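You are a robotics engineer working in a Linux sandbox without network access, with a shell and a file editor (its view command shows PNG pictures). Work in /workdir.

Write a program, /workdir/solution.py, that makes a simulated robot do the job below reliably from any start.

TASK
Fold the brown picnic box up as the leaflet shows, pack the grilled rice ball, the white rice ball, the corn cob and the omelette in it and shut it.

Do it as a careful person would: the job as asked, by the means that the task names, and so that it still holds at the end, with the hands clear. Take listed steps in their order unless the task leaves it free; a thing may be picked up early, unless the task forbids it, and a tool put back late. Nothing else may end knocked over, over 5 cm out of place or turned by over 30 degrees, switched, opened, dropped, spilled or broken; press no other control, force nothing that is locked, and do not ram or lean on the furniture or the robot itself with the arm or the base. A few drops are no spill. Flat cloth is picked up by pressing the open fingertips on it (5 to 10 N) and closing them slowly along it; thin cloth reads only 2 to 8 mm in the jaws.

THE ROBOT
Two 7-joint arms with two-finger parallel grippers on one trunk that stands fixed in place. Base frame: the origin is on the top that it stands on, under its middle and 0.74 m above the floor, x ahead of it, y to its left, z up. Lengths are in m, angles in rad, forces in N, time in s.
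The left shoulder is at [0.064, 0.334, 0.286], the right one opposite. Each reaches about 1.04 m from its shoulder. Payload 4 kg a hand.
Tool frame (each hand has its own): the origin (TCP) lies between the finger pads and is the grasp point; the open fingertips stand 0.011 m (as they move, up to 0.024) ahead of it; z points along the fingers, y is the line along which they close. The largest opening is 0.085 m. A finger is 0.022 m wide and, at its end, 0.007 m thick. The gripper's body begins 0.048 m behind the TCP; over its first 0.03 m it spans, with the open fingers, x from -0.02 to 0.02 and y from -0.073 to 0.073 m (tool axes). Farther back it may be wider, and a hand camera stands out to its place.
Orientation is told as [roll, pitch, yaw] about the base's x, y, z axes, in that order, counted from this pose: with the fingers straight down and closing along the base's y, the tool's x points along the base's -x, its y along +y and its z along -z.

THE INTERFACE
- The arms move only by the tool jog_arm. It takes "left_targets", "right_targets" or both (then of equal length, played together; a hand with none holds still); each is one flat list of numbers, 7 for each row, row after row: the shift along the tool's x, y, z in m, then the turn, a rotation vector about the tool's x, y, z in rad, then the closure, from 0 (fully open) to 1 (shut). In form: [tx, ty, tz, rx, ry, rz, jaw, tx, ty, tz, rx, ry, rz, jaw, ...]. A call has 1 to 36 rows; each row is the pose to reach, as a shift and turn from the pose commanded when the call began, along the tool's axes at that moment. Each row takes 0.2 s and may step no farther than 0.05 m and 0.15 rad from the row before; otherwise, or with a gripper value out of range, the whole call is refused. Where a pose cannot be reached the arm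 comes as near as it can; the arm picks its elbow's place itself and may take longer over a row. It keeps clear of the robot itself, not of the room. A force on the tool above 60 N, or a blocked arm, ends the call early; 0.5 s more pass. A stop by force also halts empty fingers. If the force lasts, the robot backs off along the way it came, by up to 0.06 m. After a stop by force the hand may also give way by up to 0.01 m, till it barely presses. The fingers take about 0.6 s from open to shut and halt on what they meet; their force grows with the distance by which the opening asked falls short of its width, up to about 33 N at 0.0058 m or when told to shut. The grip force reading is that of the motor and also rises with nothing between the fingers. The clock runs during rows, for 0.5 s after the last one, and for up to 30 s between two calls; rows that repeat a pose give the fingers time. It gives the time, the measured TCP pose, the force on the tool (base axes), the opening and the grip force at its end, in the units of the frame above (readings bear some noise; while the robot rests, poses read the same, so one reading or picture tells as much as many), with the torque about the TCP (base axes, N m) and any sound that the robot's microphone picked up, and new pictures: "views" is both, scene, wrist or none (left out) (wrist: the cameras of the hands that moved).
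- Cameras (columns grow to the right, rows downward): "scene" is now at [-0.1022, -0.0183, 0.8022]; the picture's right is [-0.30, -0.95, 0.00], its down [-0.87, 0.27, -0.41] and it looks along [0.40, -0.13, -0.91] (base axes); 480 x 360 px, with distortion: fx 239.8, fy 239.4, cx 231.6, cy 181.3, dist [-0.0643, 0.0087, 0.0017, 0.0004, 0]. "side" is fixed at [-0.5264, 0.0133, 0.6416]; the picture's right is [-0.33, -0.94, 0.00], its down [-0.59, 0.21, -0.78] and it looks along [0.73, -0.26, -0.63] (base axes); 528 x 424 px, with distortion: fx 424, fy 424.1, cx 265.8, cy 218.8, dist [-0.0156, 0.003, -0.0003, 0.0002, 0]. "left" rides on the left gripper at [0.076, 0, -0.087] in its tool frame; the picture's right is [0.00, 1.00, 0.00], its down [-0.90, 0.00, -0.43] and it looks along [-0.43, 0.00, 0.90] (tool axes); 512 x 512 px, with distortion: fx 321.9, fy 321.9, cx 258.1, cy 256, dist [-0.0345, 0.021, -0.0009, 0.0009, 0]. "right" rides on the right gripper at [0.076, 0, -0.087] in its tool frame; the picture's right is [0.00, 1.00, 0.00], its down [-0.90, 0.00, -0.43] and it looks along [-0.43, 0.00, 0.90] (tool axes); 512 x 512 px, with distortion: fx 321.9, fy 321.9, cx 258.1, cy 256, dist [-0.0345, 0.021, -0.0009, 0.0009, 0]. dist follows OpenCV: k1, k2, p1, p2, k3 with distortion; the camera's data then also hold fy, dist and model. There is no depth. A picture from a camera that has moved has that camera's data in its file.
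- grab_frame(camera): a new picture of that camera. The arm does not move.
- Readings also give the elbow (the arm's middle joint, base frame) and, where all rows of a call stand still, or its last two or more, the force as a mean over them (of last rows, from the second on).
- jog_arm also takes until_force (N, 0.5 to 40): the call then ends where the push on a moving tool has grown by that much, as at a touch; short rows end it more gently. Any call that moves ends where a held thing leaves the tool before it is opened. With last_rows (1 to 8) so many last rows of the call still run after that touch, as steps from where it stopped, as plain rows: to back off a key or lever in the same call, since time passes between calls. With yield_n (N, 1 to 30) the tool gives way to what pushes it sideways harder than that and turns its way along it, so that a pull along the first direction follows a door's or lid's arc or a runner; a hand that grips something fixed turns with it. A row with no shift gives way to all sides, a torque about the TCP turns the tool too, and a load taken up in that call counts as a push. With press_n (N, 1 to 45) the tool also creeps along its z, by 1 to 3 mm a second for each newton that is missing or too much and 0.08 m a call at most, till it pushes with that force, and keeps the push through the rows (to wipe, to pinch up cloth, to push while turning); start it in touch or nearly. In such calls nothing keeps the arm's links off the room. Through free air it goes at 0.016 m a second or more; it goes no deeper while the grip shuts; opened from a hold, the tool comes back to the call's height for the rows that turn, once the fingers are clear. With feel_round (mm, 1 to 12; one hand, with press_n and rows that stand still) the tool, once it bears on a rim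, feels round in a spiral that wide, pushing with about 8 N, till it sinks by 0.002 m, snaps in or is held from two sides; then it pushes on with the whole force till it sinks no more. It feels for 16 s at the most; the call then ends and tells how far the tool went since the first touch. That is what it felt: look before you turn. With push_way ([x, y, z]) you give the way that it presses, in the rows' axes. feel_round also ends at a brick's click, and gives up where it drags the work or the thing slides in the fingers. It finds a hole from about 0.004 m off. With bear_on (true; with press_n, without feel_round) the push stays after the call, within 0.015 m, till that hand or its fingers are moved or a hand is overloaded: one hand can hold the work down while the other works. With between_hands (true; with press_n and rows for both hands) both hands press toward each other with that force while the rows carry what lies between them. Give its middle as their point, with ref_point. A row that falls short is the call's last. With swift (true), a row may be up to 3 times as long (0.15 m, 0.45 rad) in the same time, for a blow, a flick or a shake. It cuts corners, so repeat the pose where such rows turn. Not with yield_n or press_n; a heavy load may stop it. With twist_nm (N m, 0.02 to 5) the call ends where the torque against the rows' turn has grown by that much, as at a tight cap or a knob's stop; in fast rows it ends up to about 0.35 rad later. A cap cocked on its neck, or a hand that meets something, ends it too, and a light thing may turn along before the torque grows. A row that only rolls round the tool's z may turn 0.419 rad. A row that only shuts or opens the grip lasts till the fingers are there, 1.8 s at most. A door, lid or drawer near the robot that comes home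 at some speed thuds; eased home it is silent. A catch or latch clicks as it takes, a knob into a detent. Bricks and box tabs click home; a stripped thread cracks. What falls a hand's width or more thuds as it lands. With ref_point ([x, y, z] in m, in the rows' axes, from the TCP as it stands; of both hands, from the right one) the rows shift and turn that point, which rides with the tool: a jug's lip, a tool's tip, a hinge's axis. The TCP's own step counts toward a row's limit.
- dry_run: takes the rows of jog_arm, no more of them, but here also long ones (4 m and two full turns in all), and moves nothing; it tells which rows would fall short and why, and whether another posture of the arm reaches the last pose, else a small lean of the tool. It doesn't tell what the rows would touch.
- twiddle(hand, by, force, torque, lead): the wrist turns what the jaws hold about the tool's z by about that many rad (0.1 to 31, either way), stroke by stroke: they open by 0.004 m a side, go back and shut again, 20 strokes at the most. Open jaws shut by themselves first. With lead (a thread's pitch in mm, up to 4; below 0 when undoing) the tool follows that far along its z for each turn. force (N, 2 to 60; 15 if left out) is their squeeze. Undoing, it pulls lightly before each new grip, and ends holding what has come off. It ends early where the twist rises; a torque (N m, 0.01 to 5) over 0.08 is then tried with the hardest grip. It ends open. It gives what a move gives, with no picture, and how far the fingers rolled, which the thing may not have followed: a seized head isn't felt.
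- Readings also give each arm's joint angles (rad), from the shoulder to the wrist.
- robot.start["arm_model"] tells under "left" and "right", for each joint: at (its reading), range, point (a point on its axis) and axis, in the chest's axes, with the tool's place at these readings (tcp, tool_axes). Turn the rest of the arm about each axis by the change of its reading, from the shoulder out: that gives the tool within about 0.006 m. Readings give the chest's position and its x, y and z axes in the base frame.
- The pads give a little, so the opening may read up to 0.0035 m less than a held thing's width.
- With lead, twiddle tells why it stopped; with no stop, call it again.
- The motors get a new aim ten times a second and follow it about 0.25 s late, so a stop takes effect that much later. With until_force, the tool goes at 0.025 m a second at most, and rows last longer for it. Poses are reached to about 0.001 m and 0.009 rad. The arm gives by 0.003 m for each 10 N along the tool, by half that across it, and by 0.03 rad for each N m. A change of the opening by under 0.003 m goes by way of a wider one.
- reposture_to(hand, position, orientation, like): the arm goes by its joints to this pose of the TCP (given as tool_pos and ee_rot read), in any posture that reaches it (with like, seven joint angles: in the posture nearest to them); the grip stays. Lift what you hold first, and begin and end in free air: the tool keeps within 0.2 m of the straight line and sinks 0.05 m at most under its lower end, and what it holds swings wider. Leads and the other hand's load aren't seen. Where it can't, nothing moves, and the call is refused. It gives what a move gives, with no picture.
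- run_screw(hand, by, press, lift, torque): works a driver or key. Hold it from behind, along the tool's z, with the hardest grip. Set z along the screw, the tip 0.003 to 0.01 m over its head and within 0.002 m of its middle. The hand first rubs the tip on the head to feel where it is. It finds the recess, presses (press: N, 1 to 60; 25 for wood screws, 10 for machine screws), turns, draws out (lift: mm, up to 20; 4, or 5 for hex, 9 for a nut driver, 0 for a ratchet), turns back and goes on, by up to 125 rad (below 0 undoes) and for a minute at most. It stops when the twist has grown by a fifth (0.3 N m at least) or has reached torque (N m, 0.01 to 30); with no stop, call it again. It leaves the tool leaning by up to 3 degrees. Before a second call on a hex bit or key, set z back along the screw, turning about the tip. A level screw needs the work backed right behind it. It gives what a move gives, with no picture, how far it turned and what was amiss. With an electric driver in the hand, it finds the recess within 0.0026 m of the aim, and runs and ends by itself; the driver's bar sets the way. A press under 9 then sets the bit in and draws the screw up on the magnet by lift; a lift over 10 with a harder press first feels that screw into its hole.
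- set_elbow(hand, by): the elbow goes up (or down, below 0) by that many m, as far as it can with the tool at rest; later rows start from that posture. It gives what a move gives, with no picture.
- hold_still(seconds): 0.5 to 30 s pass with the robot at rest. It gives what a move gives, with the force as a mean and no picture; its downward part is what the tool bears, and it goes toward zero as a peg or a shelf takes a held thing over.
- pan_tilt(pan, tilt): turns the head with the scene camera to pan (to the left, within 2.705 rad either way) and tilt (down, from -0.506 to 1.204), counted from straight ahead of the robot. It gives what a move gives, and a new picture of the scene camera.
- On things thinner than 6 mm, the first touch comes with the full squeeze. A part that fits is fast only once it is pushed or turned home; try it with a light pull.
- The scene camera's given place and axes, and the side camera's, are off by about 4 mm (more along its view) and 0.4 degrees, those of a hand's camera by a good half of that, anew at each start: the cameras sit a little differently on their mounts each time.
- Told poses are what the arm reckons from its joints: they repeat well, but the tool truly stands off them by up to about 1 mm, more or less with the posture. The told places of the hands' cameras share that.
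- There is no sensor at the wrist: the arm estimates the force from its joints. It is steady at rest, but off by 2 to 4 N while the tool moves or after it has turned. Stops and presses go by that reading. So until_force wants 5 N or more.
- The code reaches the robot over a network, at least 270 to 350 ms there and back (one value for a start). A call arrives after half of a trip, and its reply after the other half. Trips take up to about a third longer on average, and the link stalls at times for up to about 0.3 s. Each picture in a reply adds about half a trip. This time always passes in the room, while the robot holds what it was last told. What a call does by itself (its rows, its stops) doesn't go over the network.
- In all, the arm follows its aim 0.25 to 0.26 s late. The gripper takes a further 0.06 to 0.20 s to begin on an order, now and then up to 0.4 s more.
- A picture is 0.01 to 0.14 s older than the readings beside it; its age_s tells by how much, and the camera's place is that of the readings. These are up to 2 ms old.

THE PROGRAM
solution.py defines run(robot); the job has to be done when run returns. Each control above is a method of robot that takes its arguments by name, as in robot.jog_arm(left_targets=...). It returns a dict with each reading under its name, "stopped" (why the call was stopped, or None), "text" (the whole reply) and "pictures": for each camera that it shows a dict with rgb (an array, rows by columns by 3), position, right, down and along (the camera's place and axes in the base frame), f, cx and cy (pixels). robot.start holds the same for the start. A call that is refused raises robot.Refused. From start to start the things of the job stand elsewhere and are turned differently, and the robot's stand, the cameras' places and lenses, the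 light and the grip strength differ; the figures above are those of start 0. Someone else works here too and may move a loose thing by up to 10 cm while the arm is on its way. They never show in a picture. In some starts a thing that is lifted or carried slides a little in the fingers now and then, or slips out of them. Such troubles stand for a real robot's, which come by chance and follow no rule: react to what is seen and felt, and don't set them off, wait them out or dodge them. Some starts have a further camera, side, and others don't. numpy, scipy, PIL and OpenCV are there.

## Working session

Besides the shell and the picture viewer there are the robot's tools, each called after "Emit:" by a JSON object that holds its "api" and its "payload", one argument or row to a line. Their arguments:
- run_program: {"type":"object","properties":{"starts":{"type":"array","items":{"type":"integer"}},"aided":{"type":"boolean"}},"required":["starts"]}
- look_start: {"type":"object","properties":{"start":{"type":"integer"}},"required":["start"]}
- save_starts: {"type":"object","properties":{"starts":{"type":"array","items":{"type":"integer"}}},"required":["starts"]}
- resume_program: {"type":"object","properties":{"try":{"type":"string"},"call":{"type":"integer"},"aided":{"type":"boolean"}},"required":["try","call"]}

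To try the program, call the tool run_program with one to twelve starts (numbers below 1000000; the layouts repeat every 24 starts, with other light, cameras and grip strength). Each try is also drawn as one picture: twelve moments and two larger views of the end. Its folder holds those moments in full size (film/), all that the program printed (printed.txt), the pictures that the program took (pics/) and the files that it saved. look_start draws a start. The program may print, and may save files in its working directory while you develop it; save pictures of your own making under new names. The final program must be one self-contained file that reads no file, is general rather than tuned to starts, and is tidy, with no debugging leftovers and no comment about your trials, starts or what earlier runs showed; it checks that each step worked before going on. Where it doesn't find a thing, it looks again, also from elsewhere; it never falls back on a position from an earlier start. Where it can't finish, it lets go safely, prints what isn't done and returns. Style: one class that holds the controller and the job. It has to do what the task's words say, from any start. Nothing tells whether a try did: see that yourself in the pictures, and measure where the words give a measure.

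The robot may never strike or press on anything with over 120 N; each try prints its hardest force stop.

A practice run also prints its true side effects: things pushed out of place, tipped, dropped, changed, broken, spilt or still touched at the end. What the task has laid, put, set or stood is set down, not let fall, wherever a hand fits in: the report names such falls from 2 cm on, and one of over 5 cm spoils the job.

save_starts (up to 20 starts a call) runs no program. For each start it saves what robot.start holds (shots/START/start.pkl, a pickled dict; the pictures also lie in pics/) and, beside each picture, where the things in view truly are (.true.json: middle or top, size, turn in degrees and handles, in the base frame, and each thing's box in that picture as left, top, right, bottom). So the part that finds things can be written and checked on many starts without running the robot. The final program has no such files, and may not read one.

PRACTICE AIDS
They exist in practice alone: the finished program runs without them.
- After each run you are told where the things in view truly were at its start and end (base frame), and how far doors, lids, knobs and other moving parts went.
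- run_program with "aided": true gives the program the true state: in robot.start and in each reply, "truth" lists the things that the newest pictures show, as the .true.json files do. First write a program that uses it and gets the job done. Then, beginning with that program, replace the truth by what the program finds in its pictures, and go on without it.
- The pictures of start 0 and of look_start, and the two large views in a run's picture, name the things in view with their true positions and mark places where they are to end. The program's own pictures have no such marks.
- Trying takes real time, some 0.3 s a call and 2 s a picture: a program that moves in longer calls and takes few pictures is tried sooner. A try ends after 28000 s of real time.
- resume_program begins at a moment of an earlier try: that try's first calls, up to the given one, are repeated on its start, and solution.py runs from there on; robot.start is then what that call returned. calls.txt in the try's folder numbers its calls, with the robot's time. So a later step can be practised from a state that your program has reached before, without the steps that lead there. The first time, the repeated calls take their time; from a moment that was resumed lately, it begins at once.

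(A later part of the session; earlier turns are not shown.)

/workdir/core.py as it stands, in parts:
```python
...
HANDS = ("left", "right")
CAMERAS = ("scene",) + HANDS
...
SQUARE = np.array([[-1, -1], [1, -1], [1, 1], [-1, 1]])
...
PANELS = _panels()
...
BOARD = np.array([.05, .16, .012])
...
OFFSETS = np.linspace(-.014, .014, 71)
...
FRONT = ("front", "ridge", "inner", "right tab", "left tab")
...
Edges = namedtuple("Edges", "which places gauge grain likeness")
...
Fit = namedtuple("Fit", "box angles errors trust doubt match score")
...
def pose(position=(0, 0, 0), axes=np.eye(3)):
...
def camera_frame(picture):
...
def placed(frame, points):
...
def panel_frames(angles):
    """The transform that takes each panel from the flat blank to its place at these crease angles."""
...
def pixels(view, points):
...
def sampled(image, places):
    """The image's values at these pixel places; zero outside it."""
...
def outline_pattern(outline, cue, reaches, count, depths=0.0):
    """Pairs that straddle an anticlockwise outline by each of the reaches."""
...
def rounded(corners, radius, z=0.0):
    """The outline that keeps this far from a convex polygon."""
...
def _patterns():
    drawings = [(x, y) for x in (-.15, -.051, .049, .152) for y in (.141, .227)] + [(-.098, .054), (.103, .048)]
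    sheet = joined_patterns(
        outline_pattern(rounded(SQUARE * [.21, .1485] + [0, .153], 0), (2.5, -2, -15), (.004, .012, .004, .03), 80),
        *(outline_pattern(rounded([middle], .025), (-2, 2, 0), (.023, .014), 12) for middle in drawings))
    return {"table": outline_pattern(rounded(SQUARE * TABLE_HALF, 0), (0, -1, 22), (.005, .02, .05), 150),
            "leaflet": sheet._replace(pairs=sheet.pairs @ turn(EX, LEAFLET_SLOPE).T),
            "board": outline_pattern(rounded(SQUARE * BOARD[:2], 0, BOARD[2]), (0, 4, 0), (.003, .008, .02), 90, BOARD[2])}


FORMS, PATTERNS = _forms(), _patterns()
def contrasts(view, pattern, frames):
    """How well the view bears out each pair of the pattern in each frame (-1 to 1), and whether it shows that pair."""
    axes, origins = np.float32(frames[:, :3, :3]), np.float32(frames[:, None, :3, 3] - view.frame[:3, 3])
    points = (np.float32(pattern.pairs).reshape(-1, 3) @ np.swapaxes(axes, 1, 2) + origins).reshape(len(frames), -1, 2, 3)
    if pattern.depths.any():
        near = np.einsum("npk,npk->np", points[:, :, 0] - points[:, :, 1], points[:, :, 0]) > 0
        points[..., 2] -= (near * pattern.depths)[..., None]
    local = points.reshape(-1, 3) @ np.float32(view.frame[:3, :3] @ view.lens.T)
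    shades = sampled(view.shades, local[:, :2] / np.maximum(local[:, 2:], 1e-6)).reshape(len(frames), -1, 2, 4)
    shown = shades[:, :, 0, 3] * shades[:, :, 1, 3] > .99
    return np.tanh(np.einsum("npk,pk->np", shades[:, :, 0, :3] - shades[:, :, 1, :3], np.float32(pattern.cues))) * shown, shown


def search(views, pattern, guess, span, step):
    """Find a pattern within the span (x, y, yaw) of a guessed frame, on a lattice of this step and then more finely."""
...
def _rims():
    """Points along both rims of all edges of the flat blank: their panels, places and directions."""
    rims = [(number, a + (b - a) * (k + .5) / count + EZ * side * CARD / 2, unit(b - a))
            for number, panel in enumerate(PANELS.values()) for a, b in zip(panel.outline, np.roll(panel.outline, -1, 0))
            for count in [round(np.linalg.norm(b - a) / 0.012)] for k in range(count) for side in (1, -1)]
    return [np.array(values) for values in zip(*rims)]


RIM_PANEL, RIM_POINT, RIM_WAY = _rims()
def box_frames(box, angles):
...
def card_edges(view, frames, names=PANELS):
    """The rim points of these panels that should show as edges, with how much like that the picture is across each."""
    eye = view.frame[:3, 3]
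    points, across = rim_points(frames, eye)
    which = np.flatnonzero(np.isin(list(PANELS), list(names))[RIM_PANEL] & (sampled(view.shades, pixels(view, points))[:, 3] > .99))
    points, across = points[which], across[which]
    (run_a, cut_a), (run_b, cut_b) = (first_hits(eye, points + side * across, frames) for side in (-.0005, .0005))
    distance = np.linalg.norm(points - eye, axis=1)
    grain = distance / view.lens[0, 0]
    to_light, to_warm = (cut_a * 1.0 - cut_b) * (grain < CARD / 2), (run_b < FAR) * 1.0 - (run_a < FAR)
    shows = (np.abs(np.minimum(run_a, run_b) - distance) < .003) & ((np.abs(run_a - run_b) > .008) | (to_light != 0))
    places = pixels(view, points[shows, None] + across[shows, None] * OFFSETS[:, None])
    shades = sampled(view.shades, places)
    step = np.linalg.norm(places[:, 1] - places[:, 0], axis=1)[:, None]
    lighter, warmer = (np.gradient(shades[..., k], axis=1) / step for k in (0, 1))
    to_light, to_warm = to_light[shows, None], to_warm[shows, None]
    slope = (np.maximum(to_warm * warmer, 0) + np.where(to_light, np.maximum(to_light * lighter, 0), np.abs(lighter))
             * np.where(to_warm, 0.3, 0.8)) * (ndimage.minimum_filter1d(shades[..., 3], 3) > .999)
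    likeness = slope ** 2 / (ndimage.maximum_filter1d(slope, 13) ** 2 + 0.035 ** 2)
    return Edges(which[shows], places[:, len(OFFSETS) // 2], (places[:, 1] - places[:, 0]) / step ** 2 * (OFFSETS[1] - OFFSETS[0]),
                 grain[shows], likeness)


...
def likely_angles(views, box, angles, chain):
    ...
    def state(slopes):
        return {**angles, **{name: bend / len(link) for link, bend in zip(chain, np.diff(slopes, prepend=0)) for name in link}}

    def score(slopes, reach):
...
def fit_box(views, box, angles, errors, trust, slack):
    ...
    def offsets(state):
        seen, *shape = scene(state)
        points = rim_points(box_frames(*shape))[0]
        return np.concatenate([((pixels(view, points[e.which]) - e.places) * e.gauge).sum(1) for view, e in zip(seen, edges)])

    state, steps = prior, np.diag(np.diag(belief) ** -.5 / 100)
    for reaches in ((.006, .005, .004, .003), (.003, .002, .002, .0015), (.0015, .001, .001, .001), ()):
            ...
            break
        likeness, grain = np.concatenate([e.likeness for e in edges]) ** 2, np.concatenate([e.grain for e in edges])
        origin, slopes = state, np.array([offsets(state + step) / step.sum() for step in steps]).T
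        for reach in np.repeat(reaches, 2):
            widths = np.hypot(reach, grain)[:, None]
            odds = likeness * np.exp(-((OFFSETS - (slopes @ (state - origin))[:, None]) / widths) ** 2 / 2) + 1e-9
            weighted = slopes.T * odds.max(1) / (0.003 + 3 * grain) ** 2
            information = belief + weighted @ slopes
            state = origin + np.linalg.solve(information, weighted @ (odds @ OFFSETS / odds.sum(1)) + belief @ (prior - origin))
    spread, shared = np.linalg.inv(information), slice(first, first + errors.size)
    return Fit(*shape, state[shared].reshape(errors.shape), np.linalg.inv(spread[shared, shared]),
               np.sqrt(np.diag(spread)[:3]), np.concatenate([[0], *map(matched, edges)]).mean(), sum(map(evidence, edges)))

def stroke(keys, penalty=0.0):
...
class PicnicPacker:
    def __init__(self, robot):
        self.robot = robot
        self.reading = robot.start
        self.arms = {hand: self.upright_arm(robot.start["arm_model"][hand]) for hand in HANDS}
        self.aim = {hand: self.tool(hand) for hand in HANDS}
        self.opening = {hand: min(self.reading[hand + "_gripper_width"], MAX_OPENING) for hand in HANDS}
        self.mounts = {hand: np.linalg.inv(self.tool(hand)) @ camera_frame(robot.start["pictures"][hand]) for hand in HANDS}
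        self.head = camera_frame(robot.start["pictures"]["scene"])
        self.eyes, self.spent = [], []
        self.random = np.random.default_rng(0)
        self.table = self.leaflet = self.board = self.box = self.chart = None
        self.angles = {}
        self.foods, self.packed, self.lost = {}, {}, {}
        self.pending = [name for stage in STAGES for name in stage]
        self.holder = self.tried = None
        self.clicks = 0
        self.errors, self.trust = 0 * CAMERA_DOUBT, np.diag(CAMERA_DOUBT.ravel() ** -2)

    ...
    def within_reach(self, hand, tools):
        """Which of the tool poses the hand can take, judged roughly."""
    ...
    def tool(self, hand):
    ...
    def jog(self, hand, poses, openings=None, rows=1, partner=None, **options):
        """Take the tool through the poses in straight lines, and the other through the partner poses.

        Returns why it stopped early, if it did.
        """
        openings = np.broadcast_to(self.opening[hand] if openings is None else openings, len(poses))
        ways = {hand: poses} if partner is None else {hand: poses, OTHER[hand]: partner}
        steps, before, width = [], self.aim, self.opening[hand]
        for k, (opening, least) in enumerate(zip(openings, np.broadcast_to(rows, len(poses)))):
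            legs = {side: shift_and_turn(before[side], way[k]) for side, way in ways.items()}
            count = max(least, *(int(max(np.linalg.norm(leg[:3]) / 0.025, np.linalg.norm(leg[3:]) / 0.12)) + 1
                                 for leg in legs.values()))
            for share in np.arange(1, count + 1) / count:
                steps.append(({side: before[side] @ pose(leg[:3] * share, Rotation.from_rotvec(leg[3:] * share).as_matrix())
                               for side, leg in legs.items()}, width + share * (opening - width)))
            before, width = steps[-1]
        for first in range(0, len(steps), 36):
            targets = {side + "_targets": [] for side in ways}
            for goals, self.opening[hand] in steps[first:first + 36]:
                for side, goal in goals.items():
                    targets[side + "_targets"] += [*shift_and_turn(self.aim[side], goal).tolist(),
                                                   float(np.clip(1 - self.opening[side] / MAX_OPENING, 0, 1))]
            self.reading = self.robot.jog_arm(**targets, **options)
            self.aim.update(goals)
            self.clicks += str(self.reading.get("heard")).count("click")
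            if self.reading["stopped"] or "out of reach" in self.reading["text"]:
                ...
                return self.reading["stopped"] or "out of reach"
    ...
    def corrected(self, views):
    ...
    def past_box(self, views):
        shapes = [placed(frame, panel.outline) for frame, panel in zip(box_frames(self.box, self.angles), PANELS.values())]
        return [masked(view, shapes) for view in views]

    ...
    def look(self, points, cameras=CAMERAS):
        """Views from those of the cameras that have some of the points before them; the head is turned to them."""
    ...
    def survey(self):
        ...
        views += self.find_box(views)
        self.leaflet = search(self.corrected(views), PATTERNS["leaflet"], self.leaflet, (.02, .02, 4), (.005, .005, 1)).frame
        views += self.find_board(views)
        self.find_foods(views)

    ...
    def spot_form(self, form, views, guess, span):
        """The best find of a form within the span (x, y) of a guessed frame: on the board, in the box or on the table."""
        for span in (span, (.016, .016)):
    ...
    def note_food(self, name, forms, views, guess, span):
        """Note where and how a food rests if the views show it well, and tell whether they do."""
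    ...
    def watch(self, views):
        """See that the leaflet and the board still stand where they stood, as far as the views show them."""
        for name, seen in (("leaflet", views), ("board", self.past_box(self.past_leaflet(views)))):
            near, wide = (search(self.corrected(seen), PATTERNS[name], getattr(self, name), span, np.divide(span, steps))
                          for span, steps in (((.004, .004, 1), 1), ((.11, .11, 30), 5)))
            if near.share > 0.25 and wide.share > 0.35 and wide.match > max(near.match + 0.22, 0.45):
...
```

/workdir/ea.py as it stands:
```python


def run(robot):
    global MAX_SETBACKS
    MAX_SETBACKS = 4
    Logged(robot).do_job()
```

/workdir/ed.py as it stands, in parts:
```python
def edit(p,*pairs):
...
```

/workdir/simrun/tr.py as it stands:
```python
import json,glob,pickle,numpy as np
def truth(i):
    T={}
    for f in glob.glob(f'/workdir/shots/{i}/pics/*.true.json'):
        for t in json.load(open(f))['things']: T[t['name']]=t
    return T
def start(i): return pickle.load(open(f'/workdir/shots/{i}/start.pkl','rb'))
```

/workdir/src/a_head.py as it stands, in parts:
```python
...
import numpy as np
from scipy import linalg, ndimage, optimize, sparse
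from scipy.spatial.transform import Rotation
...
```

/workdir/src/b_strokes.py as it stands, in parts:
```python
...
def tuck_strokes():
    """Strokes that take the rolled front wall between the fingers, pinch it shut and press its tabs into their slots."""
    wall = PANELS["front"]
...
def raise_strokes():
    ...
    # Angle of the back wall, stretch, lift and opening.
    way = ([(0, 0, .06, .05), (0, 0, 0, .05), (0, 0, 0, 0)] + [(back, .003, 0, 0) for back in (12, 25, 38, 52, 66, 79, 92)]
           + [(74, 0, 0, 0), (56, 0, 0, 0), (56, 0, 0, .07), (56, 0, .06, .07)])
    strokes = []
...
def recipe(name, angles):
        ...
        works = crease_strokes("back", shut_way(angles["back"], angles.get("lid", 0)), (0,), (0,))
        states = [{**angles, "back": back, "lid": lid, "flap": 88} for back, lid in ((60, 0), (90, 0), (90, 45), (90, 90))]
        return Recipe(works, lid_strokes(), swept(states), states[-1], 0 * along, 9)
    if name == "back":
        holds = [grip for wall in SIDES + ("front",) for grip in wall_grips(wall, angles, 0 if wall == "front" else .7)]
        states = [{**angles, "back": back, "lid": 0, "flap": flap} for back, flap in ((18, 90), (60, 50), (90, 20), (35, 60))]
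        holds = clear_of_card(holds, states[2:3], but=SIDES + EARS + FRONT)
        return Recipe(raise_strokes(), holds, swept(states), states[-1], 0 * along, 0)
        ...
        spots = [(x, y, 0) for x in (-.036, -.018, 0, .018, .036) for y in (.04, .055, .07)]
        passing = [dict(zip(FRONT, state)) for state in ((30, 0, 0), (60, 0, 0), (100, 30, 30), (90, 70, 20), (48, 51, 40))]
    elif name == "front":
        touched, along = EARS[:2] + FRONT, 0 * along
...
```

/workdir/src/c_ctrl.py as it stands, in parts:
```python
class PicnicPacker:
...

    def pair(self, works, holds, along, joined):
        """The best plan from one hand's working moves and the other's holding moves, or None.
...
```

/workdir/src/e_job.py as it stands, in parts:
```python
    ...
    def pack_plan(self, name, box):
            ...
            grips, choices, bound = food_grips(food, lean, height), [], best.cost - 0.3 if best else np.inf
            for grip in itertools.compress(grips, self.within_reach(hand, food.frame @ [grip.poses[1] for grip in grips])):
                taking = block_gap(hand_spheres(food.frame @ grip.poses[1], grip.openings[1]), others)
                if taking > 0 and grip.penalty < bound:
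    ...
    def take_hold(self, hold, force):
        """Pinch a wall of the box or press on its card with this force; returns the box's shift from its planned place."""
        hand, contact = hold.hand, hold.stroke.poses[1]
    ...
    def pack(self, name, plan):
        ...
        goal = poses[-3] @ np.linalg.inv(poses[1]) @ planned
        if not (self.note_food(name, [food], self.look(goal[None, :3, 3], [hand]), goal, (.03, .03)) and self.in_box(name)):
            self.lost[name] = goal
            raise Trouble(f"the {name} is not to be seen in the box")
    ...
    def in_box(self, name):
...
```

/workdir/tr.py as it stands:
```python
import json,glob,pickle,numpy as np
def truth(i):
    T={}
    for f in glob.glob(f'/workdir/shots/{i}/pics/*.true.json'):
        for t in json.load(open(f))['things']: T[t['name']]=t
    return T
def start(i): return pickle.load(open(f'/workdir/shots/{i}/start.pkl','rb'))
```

```bash
cd /workdir; cat > /tmp/p.py <<'EOF'
from ed import *
edit('src/b_sight.py',
('''            "board": outline_pattern(rounded(SQUARE * BOARD[:2], 0, BOARD[2]), (0, 4, 0), (.003, .008, .02), 90, BOARD[2])}''',
 '''            "board": outline_pattern(board, (0, 4, 0), (.003, .008, .02), 90, BOARD[2])}'''),
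('''    return {"table": outline_pattern(''', '''    board = rounded(SQUARE * BOARD[:2], 0, BOARD[2])
    return {"table": outline_pattern('''),
('''    points = (np.float32(pattern.pairs).reshape(-1, 3) @ np.swapaxes(axes, 1, 2) + origins).reshape(len(frames), -1, 2, 3)
''', '''    points = np.float32(pattern.pairs).reshape(-1, 3) @ np.swapaxes(axes, 1, 2) + origins
    points = points.reshape(len(frames), -1, 2, 3)
'''),
('''    return np.tanh(np.einsum("npk,pk->np", shades[:, :, 0, :3] - shades[:, :, 1, :3], np.float32(pattern.cues))) * shown, shown
''', '''    differences = shades[:, :, 0, :3] - shades[:, :, 1, :3]
    return np.tanh(np.einsum("npk,pk->np", differences, np.float32(pattern.cues))) * shown, shown
'''),
('''            for number, panel in enumerate(PANELS.values()) for a, b in zip(''', '''            for number, panel in enumerate(PANELS.values())
            for a, b in zip('''),
('''    which = np.flatnonzero(np.isin(list(PANELS), list(names))[RIM_PANEL] & (sampled(view.shades, pixels(view, points))[:, 3] > .99))
''', '''    clear = sampled(view.shades, pixels(view, points))[:, 3] > .99
    which = np.flatnonzero(np.isin(list(PANELS), list(names))[RIM_PANEL] & clear)
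'''),
('''    return Edges(which[shows], places[:, len(OFFSETS) // 2], (places[:, 1] - places[:, 0]) / step ** 2 * (OFFSETS[1] - OFFSETS[0]),
                 grain[shows], likeness)
''', '''    gauge = (places[:, 1] - places[:, 0]) / step ** 2 * (OFFSETS[1] - OFFSETS[0])
    return Edges(which[shows], places[:, len(OFFSETS) // 2], gauge, grain[shows], likeness)
'''),
('''        return {**angles, **{name: bend / len(link) for link, bend in zip(chain, np.diff(slopes, prepend=0)) for name in link}}
''', '''        links = zip(chain, np.diff(slopes, prepend=0))
        return {**angles, **{name: bend / len(link) for link, bend in links for name in link}}
'''),
('''        return np.concatenate([((pixels(view, points[e.which]) - e.places) * e.gauge).sum(1) for view, e in zip(seen, edges)])
''', '''        return np.concatenate([((pixels(view, points[e.which]) - e.places) * e.gauge).sum(1)
                               for view, e in zip(seen, edges)])
'''),
('''            state = origin + np.linalg.solve(information, weighted @ (odds @ OFFSETS / odds.sum(1)) + belief @ (prior - origin))
''', '''            pull = weighted @ (odds @ OFFSETS / odds.sum(1)) + belief @ (prior - origin)
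            state = origin + np.linalg.solve(information, pull)
'''),
('''    return Fit(*shape, state[shared].reshape(errors.shape), np.linalg.inv(spread[shared, shared]),
               np.sqrt(np.diag(spread)[:3]), np.concatenate([[0], *map(matched, edges)]).mean(), sum(map(evidence, edges)))
''', '''    match = np.concatenate([[0], *map(matched, edges)]).mean()
    return Fit(*shape, state[shared].reshape(errors.shape), np.linalg.inv(spread[shared, shared]),
               np.sqrt(np.diag(spread)[:3]), match, sum(map(evidence, edges)))
'''))
edit('src/b_strokes.py',
('''take the rolled front wall between the fingers, pinch it shut and press its tabs into their slots."""''',
 '''take the rolled front wall between the fingers, pinch it shut and press its tabs home."""'''),
('''    way = ([(0, 0, .06, .05), (0, 0, 0, .05), (0, 0, 0, 0)] + [(back''', '''    way = ([(0, 0, .06, .05), (0, 0, 0, .05), (0, 0, 0, 0)]
           + [(back'''),
('''"flap": 88} for back, lid in''', '''"flap": 88}
                  for back, lid in'''),
('''"flap": flap} for back, flap in''', '''"flap": flap}
                  for back, flap in'''),
('''[dict(zip(FRONT, state)) for state in ((30, 0, 0)''', '''[dict(zip(FRONT, state))
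                   for state in ((30, 0, 0)'''))
edit('src/c_ctrl.py',
('''        self.mounts = {hand: np.linalg.inv(self.tool(hand)) @ camera_frame(robot.start["pictures"][hand]) for hand in HANDS}
        self.head = camera_frame(robot.start["pictures"]["scene"])
''', '''        cameras = {name: camera_frame(robot.start["pictures"][name]) for name in CAMERAS}
        self.mounts = {hand: np.linalg.inv(self.tool(hand)) @ cameras[hand] for hand in HANDS}
        self.head = cameras["scene"]
'''),
('''                steps.append(({side: before[side] @ pose(leg[:3] * share, Rotation.from_rotvec(leg[3:] * share).as_matrix())
                               for side, leg in legs.items()}, width + share * (opening - width)))
''', '''                goals = {side: before[side] @ pose(leg[:3] * share, Rotation.from_rotvec(leg[3:] * share).as_matrix())
                         for side, leg in legs.items()}
                steps.append((goals, width + share * (opening - width)))
'''))
edit('src/d_look.py',
('''        shapes = [placed(frame, panel.outline) for frame, panel in zip(box_frames(self.box, self.angles), PANELS.values())]
''', '''        shapes = [placed(self.box @ frame, PANELS[name].outline) for name, frame in panel_frames(self.angles).items()]
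'''),
('''        self.leaflet = search(self.corrected(views), PATTERNS["leaflet"], self.leaflet, (.02, .02, 4), (.005, .005, 1)).frame
''', '''        leaflet = search(self.corrected(views), PATTERNS["leaflet"], self.leaflet, (.02, .02, 4), (.005, .005, 1))
        self.leaflet = leaflet.frame
'''),
('''The best find of a form within the span (x, y) of a guessed frame: on the board, in the box or on the table.''',
 '''The best find of a form within the span (x, y) of a guess: on the board, in the box or on the table.'''),
('''            near, wide = (search(self.corrected(seen), PATTERNS[name], getattr(self, name), span, np.divide(span, steps))
''', '''            near, wide = (search(seen, PATTERNS[name], getattr(self, name), span, np.divide(span, steps))
'''),
('''        for name, seen in (("leaflet", views), ("board"''', '''        views = self.corrected(views)
        for name, seen in (("leaflet", views), ("board"'''))
edit('src/e_job.py',
('''            for grip in itertools.compress(grips, self.within_reach(hand, food.frame @ [grip.poses[1] for grip in grips])):
''', '''            reachable = self.within_reach(hand, food.frame @ [grip.poses[1] for grip in grips])
            for grip in itertools.compress(grips, reachable):
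'''),
('''with this force; returns the box's shift from its planned place.''', '''with this force; returns how far the box has shifted.'''),
('''        if not (self.note_food(name, [food], self.look(goal[None, :3, 3], [hand]), goal, (.03, .03)) and self.in_box(name)):
''', '''        seen = self.note_food(name, [food], self.look(goal[None, :3, 3], [hand]), goal, (.03, .03))
        if not (seen and self.in_box(name)):
'''))
EOF
PYTHONPATH=. python3 /tmp/p.py; ./mk ea.py; awk 'length>120' core.py; cat > lint.py <<'EOF'
import ast,re,sys
src=open('core.py').read(); t=ast.parse(src)
names=[n.id for n in ast.walk(t) if isinstance(n,ast.Name) and isinstance(n.ctx,ast.Load)]+[n.attr for n in ast.walk(t) if isinstance(n,ast.Attribute) and isinstance(n.ctx,ast.Load)]
for n in ast.walk(t):
    if isinstance(n,(ast.FunctionDef,ast.ClassDef)) and n.name not in names and n.name not in('run','__init__'): print('unused def',n.name)
    if isinstance(n,(ast.Import,ast.ImportFrom)):
        for a in n.names:
            if (a.asname or a.name) not in names: print('unused import',a.name)
    if isinstance(n,ast.Attribute) and isinstance(n.ctx,ast.Store) and n.attr not in names: print('unused attr',n.attr)
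    if isinstance(n,ast.FunctionDef):
        L=[m.id for m in ast.walk(n) if isinstance(m,ast.Name) and isinstance(m.ctx,ast.Load)]
        for m in {m.id for m in ast.walk(n) if isinstance(m,ast.Name) and isinstance(m.ctx,ast.Store)}|{a.arg for a in n.args.args}:
            if m not in L and m!='_': print('unused local',n.name,m)
for n in t.body:
    if isinstance(n,ast.Assign):
        for m in ast.walk(n):
            if isinstance(m,ast.Name) and isinstance(m.ctx,ast.Store) and m.id not in names: print('unused const',m.id)
import builtins
defined={n.id for n in ast.walk(t) if isinstance(n,ast.Name) and isinstance(n.ctx,ast.Store)}|{n.arg for n in ast.walk(t) if isinstance(n,ast.arg)}|{n.name for n in ast.walk(t) if isinstance(n,(ast.FunctionDef,ast.ClassDef,ast.ExceptHandler))}|{(a.asname or a.name) for n in ast.walk(t) if isinstance(n,(ast.Import,ast.ImportFrom)) for a in n.names}|set(dir(builtins))
print('undefined',{n.id for n in ast.walk(t) if isinstance(n,ast.Name)}-defined)
C=[n for n in t.body if isinstance(n,ast.ClassDef)][-1]
have={n.name for n in C.body if isinstance(n,ast.FunctionDef)}|{n.attr for n in ast.walk(C) if isinstance(n,ast.Attribute) and isinstance(n.ctx,ast.Store)}
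print('no attr',{n.attr for n in ast.walk(C) if isinstance(n,ast.Attribute) and isinstance(n.value,ast.Name) and n.value.id=='self'}-have)
L=src.split('\n')
for i,l in enumerate(L):
    if len(l)>120 or l!=l.rstrip(): print('style',i+1)
    if re.match('(def|class) ',l) and not(L[i-1]==L[i-2]=='' and L[i-3]): print('blank lines',i+1,l)
print(len(L),'lines')
EOF
python3 lint.py; tail -3 src/b_sight.py | cat -A | cut -c1-50; cat mk
```

```text
unused import optimize
unused local pair self
undefined set()
no attr set()
blank lines 347 def _slab(name):
blank lines 677 def stroke(keys, penalty=0.0):
2128 lines
    return Fit(*shape, state[shared].reshape(error
               np.sqrt(np.diag(spread)[:3]), match
$
#!/bin/bash
# ./mk [experiment file] : build solution.py (with dev helpers if an experiment is given) and lib.py
cd /workdir
cat src/a_head.py src/b_*.py src/c_*.py $(ls src/d_*.py 2>/dev/null) src/e_job.py > core.py
python3 -c "
open('lib.py','w').write(open('core.py').read()+open('src/dev.py').read().replace('LAYOUTS_HERE',open('lay.txt').read()).replace('ARM_HERE',open('armmodel.txt').read()))"
if [ -n "$1" ]; then cat lib.py $1 > solution.py; else cp core.py solution.py; fi
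```

```bash
cd /workdir; cat > /tmp/p.py <<'EOF'
from ed import *
edit('src/a_head.py', ("linalg, ndimage, optimize, sparse", "linalg, ndimage, sparse"))
edit('src/c_ctrl.py', ("    def pair(self, works,", "    @staticmethod\n    def pair(works,"))
for f in ('a_head','b_sight','b_strokes'):
    s=open(f'src/{f}.py').read().strip('\n')+'\n\n\n'; open(f'src/{f}.py','w').write(s)
EOF
PYTHONPATH=. python3 /tmp/p.py; ./mk ea.py; python3 lint.py; export OMP_NUM_THREADS=1 OPENBLAS_NUM_THREADS=1; timeout 500 python3 sim.py '[5]' 2>&1 | tail -5 | cut -c1-400
```

```text
undefined set()
no attr set()
2129 lines
Trying again: the grilled rice ball is not to be seen in the box.
Trying again: the grilled rice ball is not to be seen in the box.
Trying again: the grilled rice ball is not to be seen in the box.
Stopped: the grilled rice ball is not to be seen in the box. Not done: grilled rice ball, white rice ball, corn cob, omelette, lid.
5 ls:r0.5 rs:l0.9 rbe:l0.1 lfe:r0.1 rfe:r0.2 lbe:r0.8 inne:r0.5 fron:r0.2 > flap:l0.3 rw:l0.7 lw:r1.1 > back:r0.3 grb:r0.4 TROUBLE grb:r0.4 TROUBLE grb:r0.4 TROUBLE grb:r0.4 TROUBLE grb:r0.4 TROUBLE grb:r0.4 TROUBLE grb:r0.4 TROUBLE | calls 306 t 62
```

```bash
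cd /workdir; grep -n "note_food\|in_box" sim.py sim2.py | cut -c1-220
```

```text
sim.py:39:    def note_food(s,*a):
```

```bash
cd /workdir; sed -n 36,44p sim.py | cut -c1-220; sed -i 's/^    def note_food(s,\*a):/    def in_box(s,n): return sys._getframe(1).f_code.co_name=="pack" and bool(s.foods.update({n:s.foods[n]._replace(frame=sys._getframe(1).f_locals["goal"])}) or 1)\n&/' sim.py;  export OMP_NUM_THREADS=1 OPENBLAS_NUM_THREADS=1; timeout 500 python3 sim.py '[5]' 2>&1 | tail -5 | cut -c1-400
```

```text
    def choose(s,names):
        n,p=PicnicPacker.choose(s,names); s.log.append(f"{''.join(w[0] for w in n.split()) if ' ' in n else n[:4]}:{p.work.hand[0]}{p.cost:.1f}"); s.trace.append((n,place_of(s.box),dict(s.angles))); return n,p
    def shift_box(s,way): s.log.append('>'); PicnicPacker.shift_box(s,way)
    def note_food(s,*a):
        return True
    def check_grip(s,*a): pass
def make(i,seed=0):
    r=Fake(i); d=r.d=Sim(r); d.i=i; d.log=[]; d.trace=[]; d.random=np.random.default_rng(seed); return d
if __name__=='__main__':
       ~~~~~~~~~~~~~~~~~~~^^^^^^
  File "/workdir/lib.py", line 2063, in stands_on_edge
    return self.foods[name].height > FORMS[name][0].height
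           ~~~~~~~~~~^^^^^^
KeyError: 'white rice ball'
```

```bash
cd /workdir; sed -n 1,35p sim.py | cut -c1-260
```

```text
"""offline kinematic run of the whole job: sim.py first last [seed]"""
from lib import *
import lib,sys
from tr import start,truth
class Fake:
    Refused=ZeroDivisionError
    def __init__(s,i): s.start=dict(start(i)); s.r=dict(s.start); s.calls=0
    def put(s,h,q):
        T=s.d.forward(h,q[None])[0][0]
        s.r=dict(s.r); s.r.update({h+'_joint angles':q,h+'_tool_pos':T[:3,3],h+'_ee_rot':Rotation.from_matrix(T[:3,:3]@FINGERS_DOWN).as_euler('xyz'),'stopped':None,'text':''})
    def reposture_to(s,hand,like,**k): s.calls+=1; s.put(hand,np.array(like)); return s.r
    def hold_still(s,**k): s.calls+=1; return s.r
    def jog_arm(s,**k):
        s.calls+=1
        for h in HANDS:
            if h+'_targets' in k:
                q=np.array(s.r[h+'_joint angles'])[None]
                for row in np.reshape(k[h+'_targets'],(-1,7)):
                    q,ok=s.d.tracked(h,q,(s.d.aim[h]@pose(row[:3],Rotation.from_rotvec(row[3:6]).as_matrix()))[None])
                    if s.d.joint_room(h,q)[0]<-.04: s.d.log.append('LIMIT'); break
                s.put(h,q[0]); s.r[h+'_gripper_width']=(1-row[6])*.085
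        return s.r
class Sim(Dev):
    def survey(s):
        if s.table is not None: return s.withdraw()
        s.layout(s.i); T=truth(s.i)
        for k,n in enumerate(FOODS):
            s.foods[n]=true_food(n,T[n]) if n in T else true_food(n,{'centre':placed(s.board,(0,(-.12,.04,-.04,.12)[k],0)),'yaw':yaw_of(s.board)+(30,-8,0,6)[k],'foot_top_z':(.012,.038)})
        s.table=s.table@pose((0,-.05*(s.i%24 in (4,5,13,18,21))*0,0))
    def measure_box(s,slack,*a,**k):
        if s.tried:
            s.angles=recipe(s.tried,s.angles).result; s.box=flat_pose(*(place_of(s.box)+s.random.normal(size=3)*[.003,.003,.7])); s.pending.remove(s.tried); s.tried=None
    def press_down(s,*a): pass
    def look(s,*a): return []
    def free_hands(s): s.log.append('TROUBLE'); PicnicPacker.free_hands(s)
```

```bash
cd /workdir; sed -i 's/^    def look(s,\*a): return \[\]/&\n    def stands_on_edge(s,n): return False/' sim.py;  export OMP_NUM_THREADS=1 OPENBLAS_NUM_THREADS=1; timeout 500 python3 sim.py '[5]' 2>&1 | tail -5 | cut -c1-400; tail -5 solution.py
```

```text
5 ls:r0.5 rs:l0.9 rbe:l0.1 lfe:r0.1 rfe:r0.2 lbe:r0.8 inne:r0.5 fron:r0.2 > flap:l0.3 rw:l0.7 lw:r1.1 > back:r0.3 grb:r0.4 wrb:r0.4 cc:r0.3 omel:r0.8 lid:r1.2 | calls 241 t 50

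def run(robot):
    global MAX_SETBACKS
    MAX_SETBACKS = 4
    Logged(robot).do_job()
```

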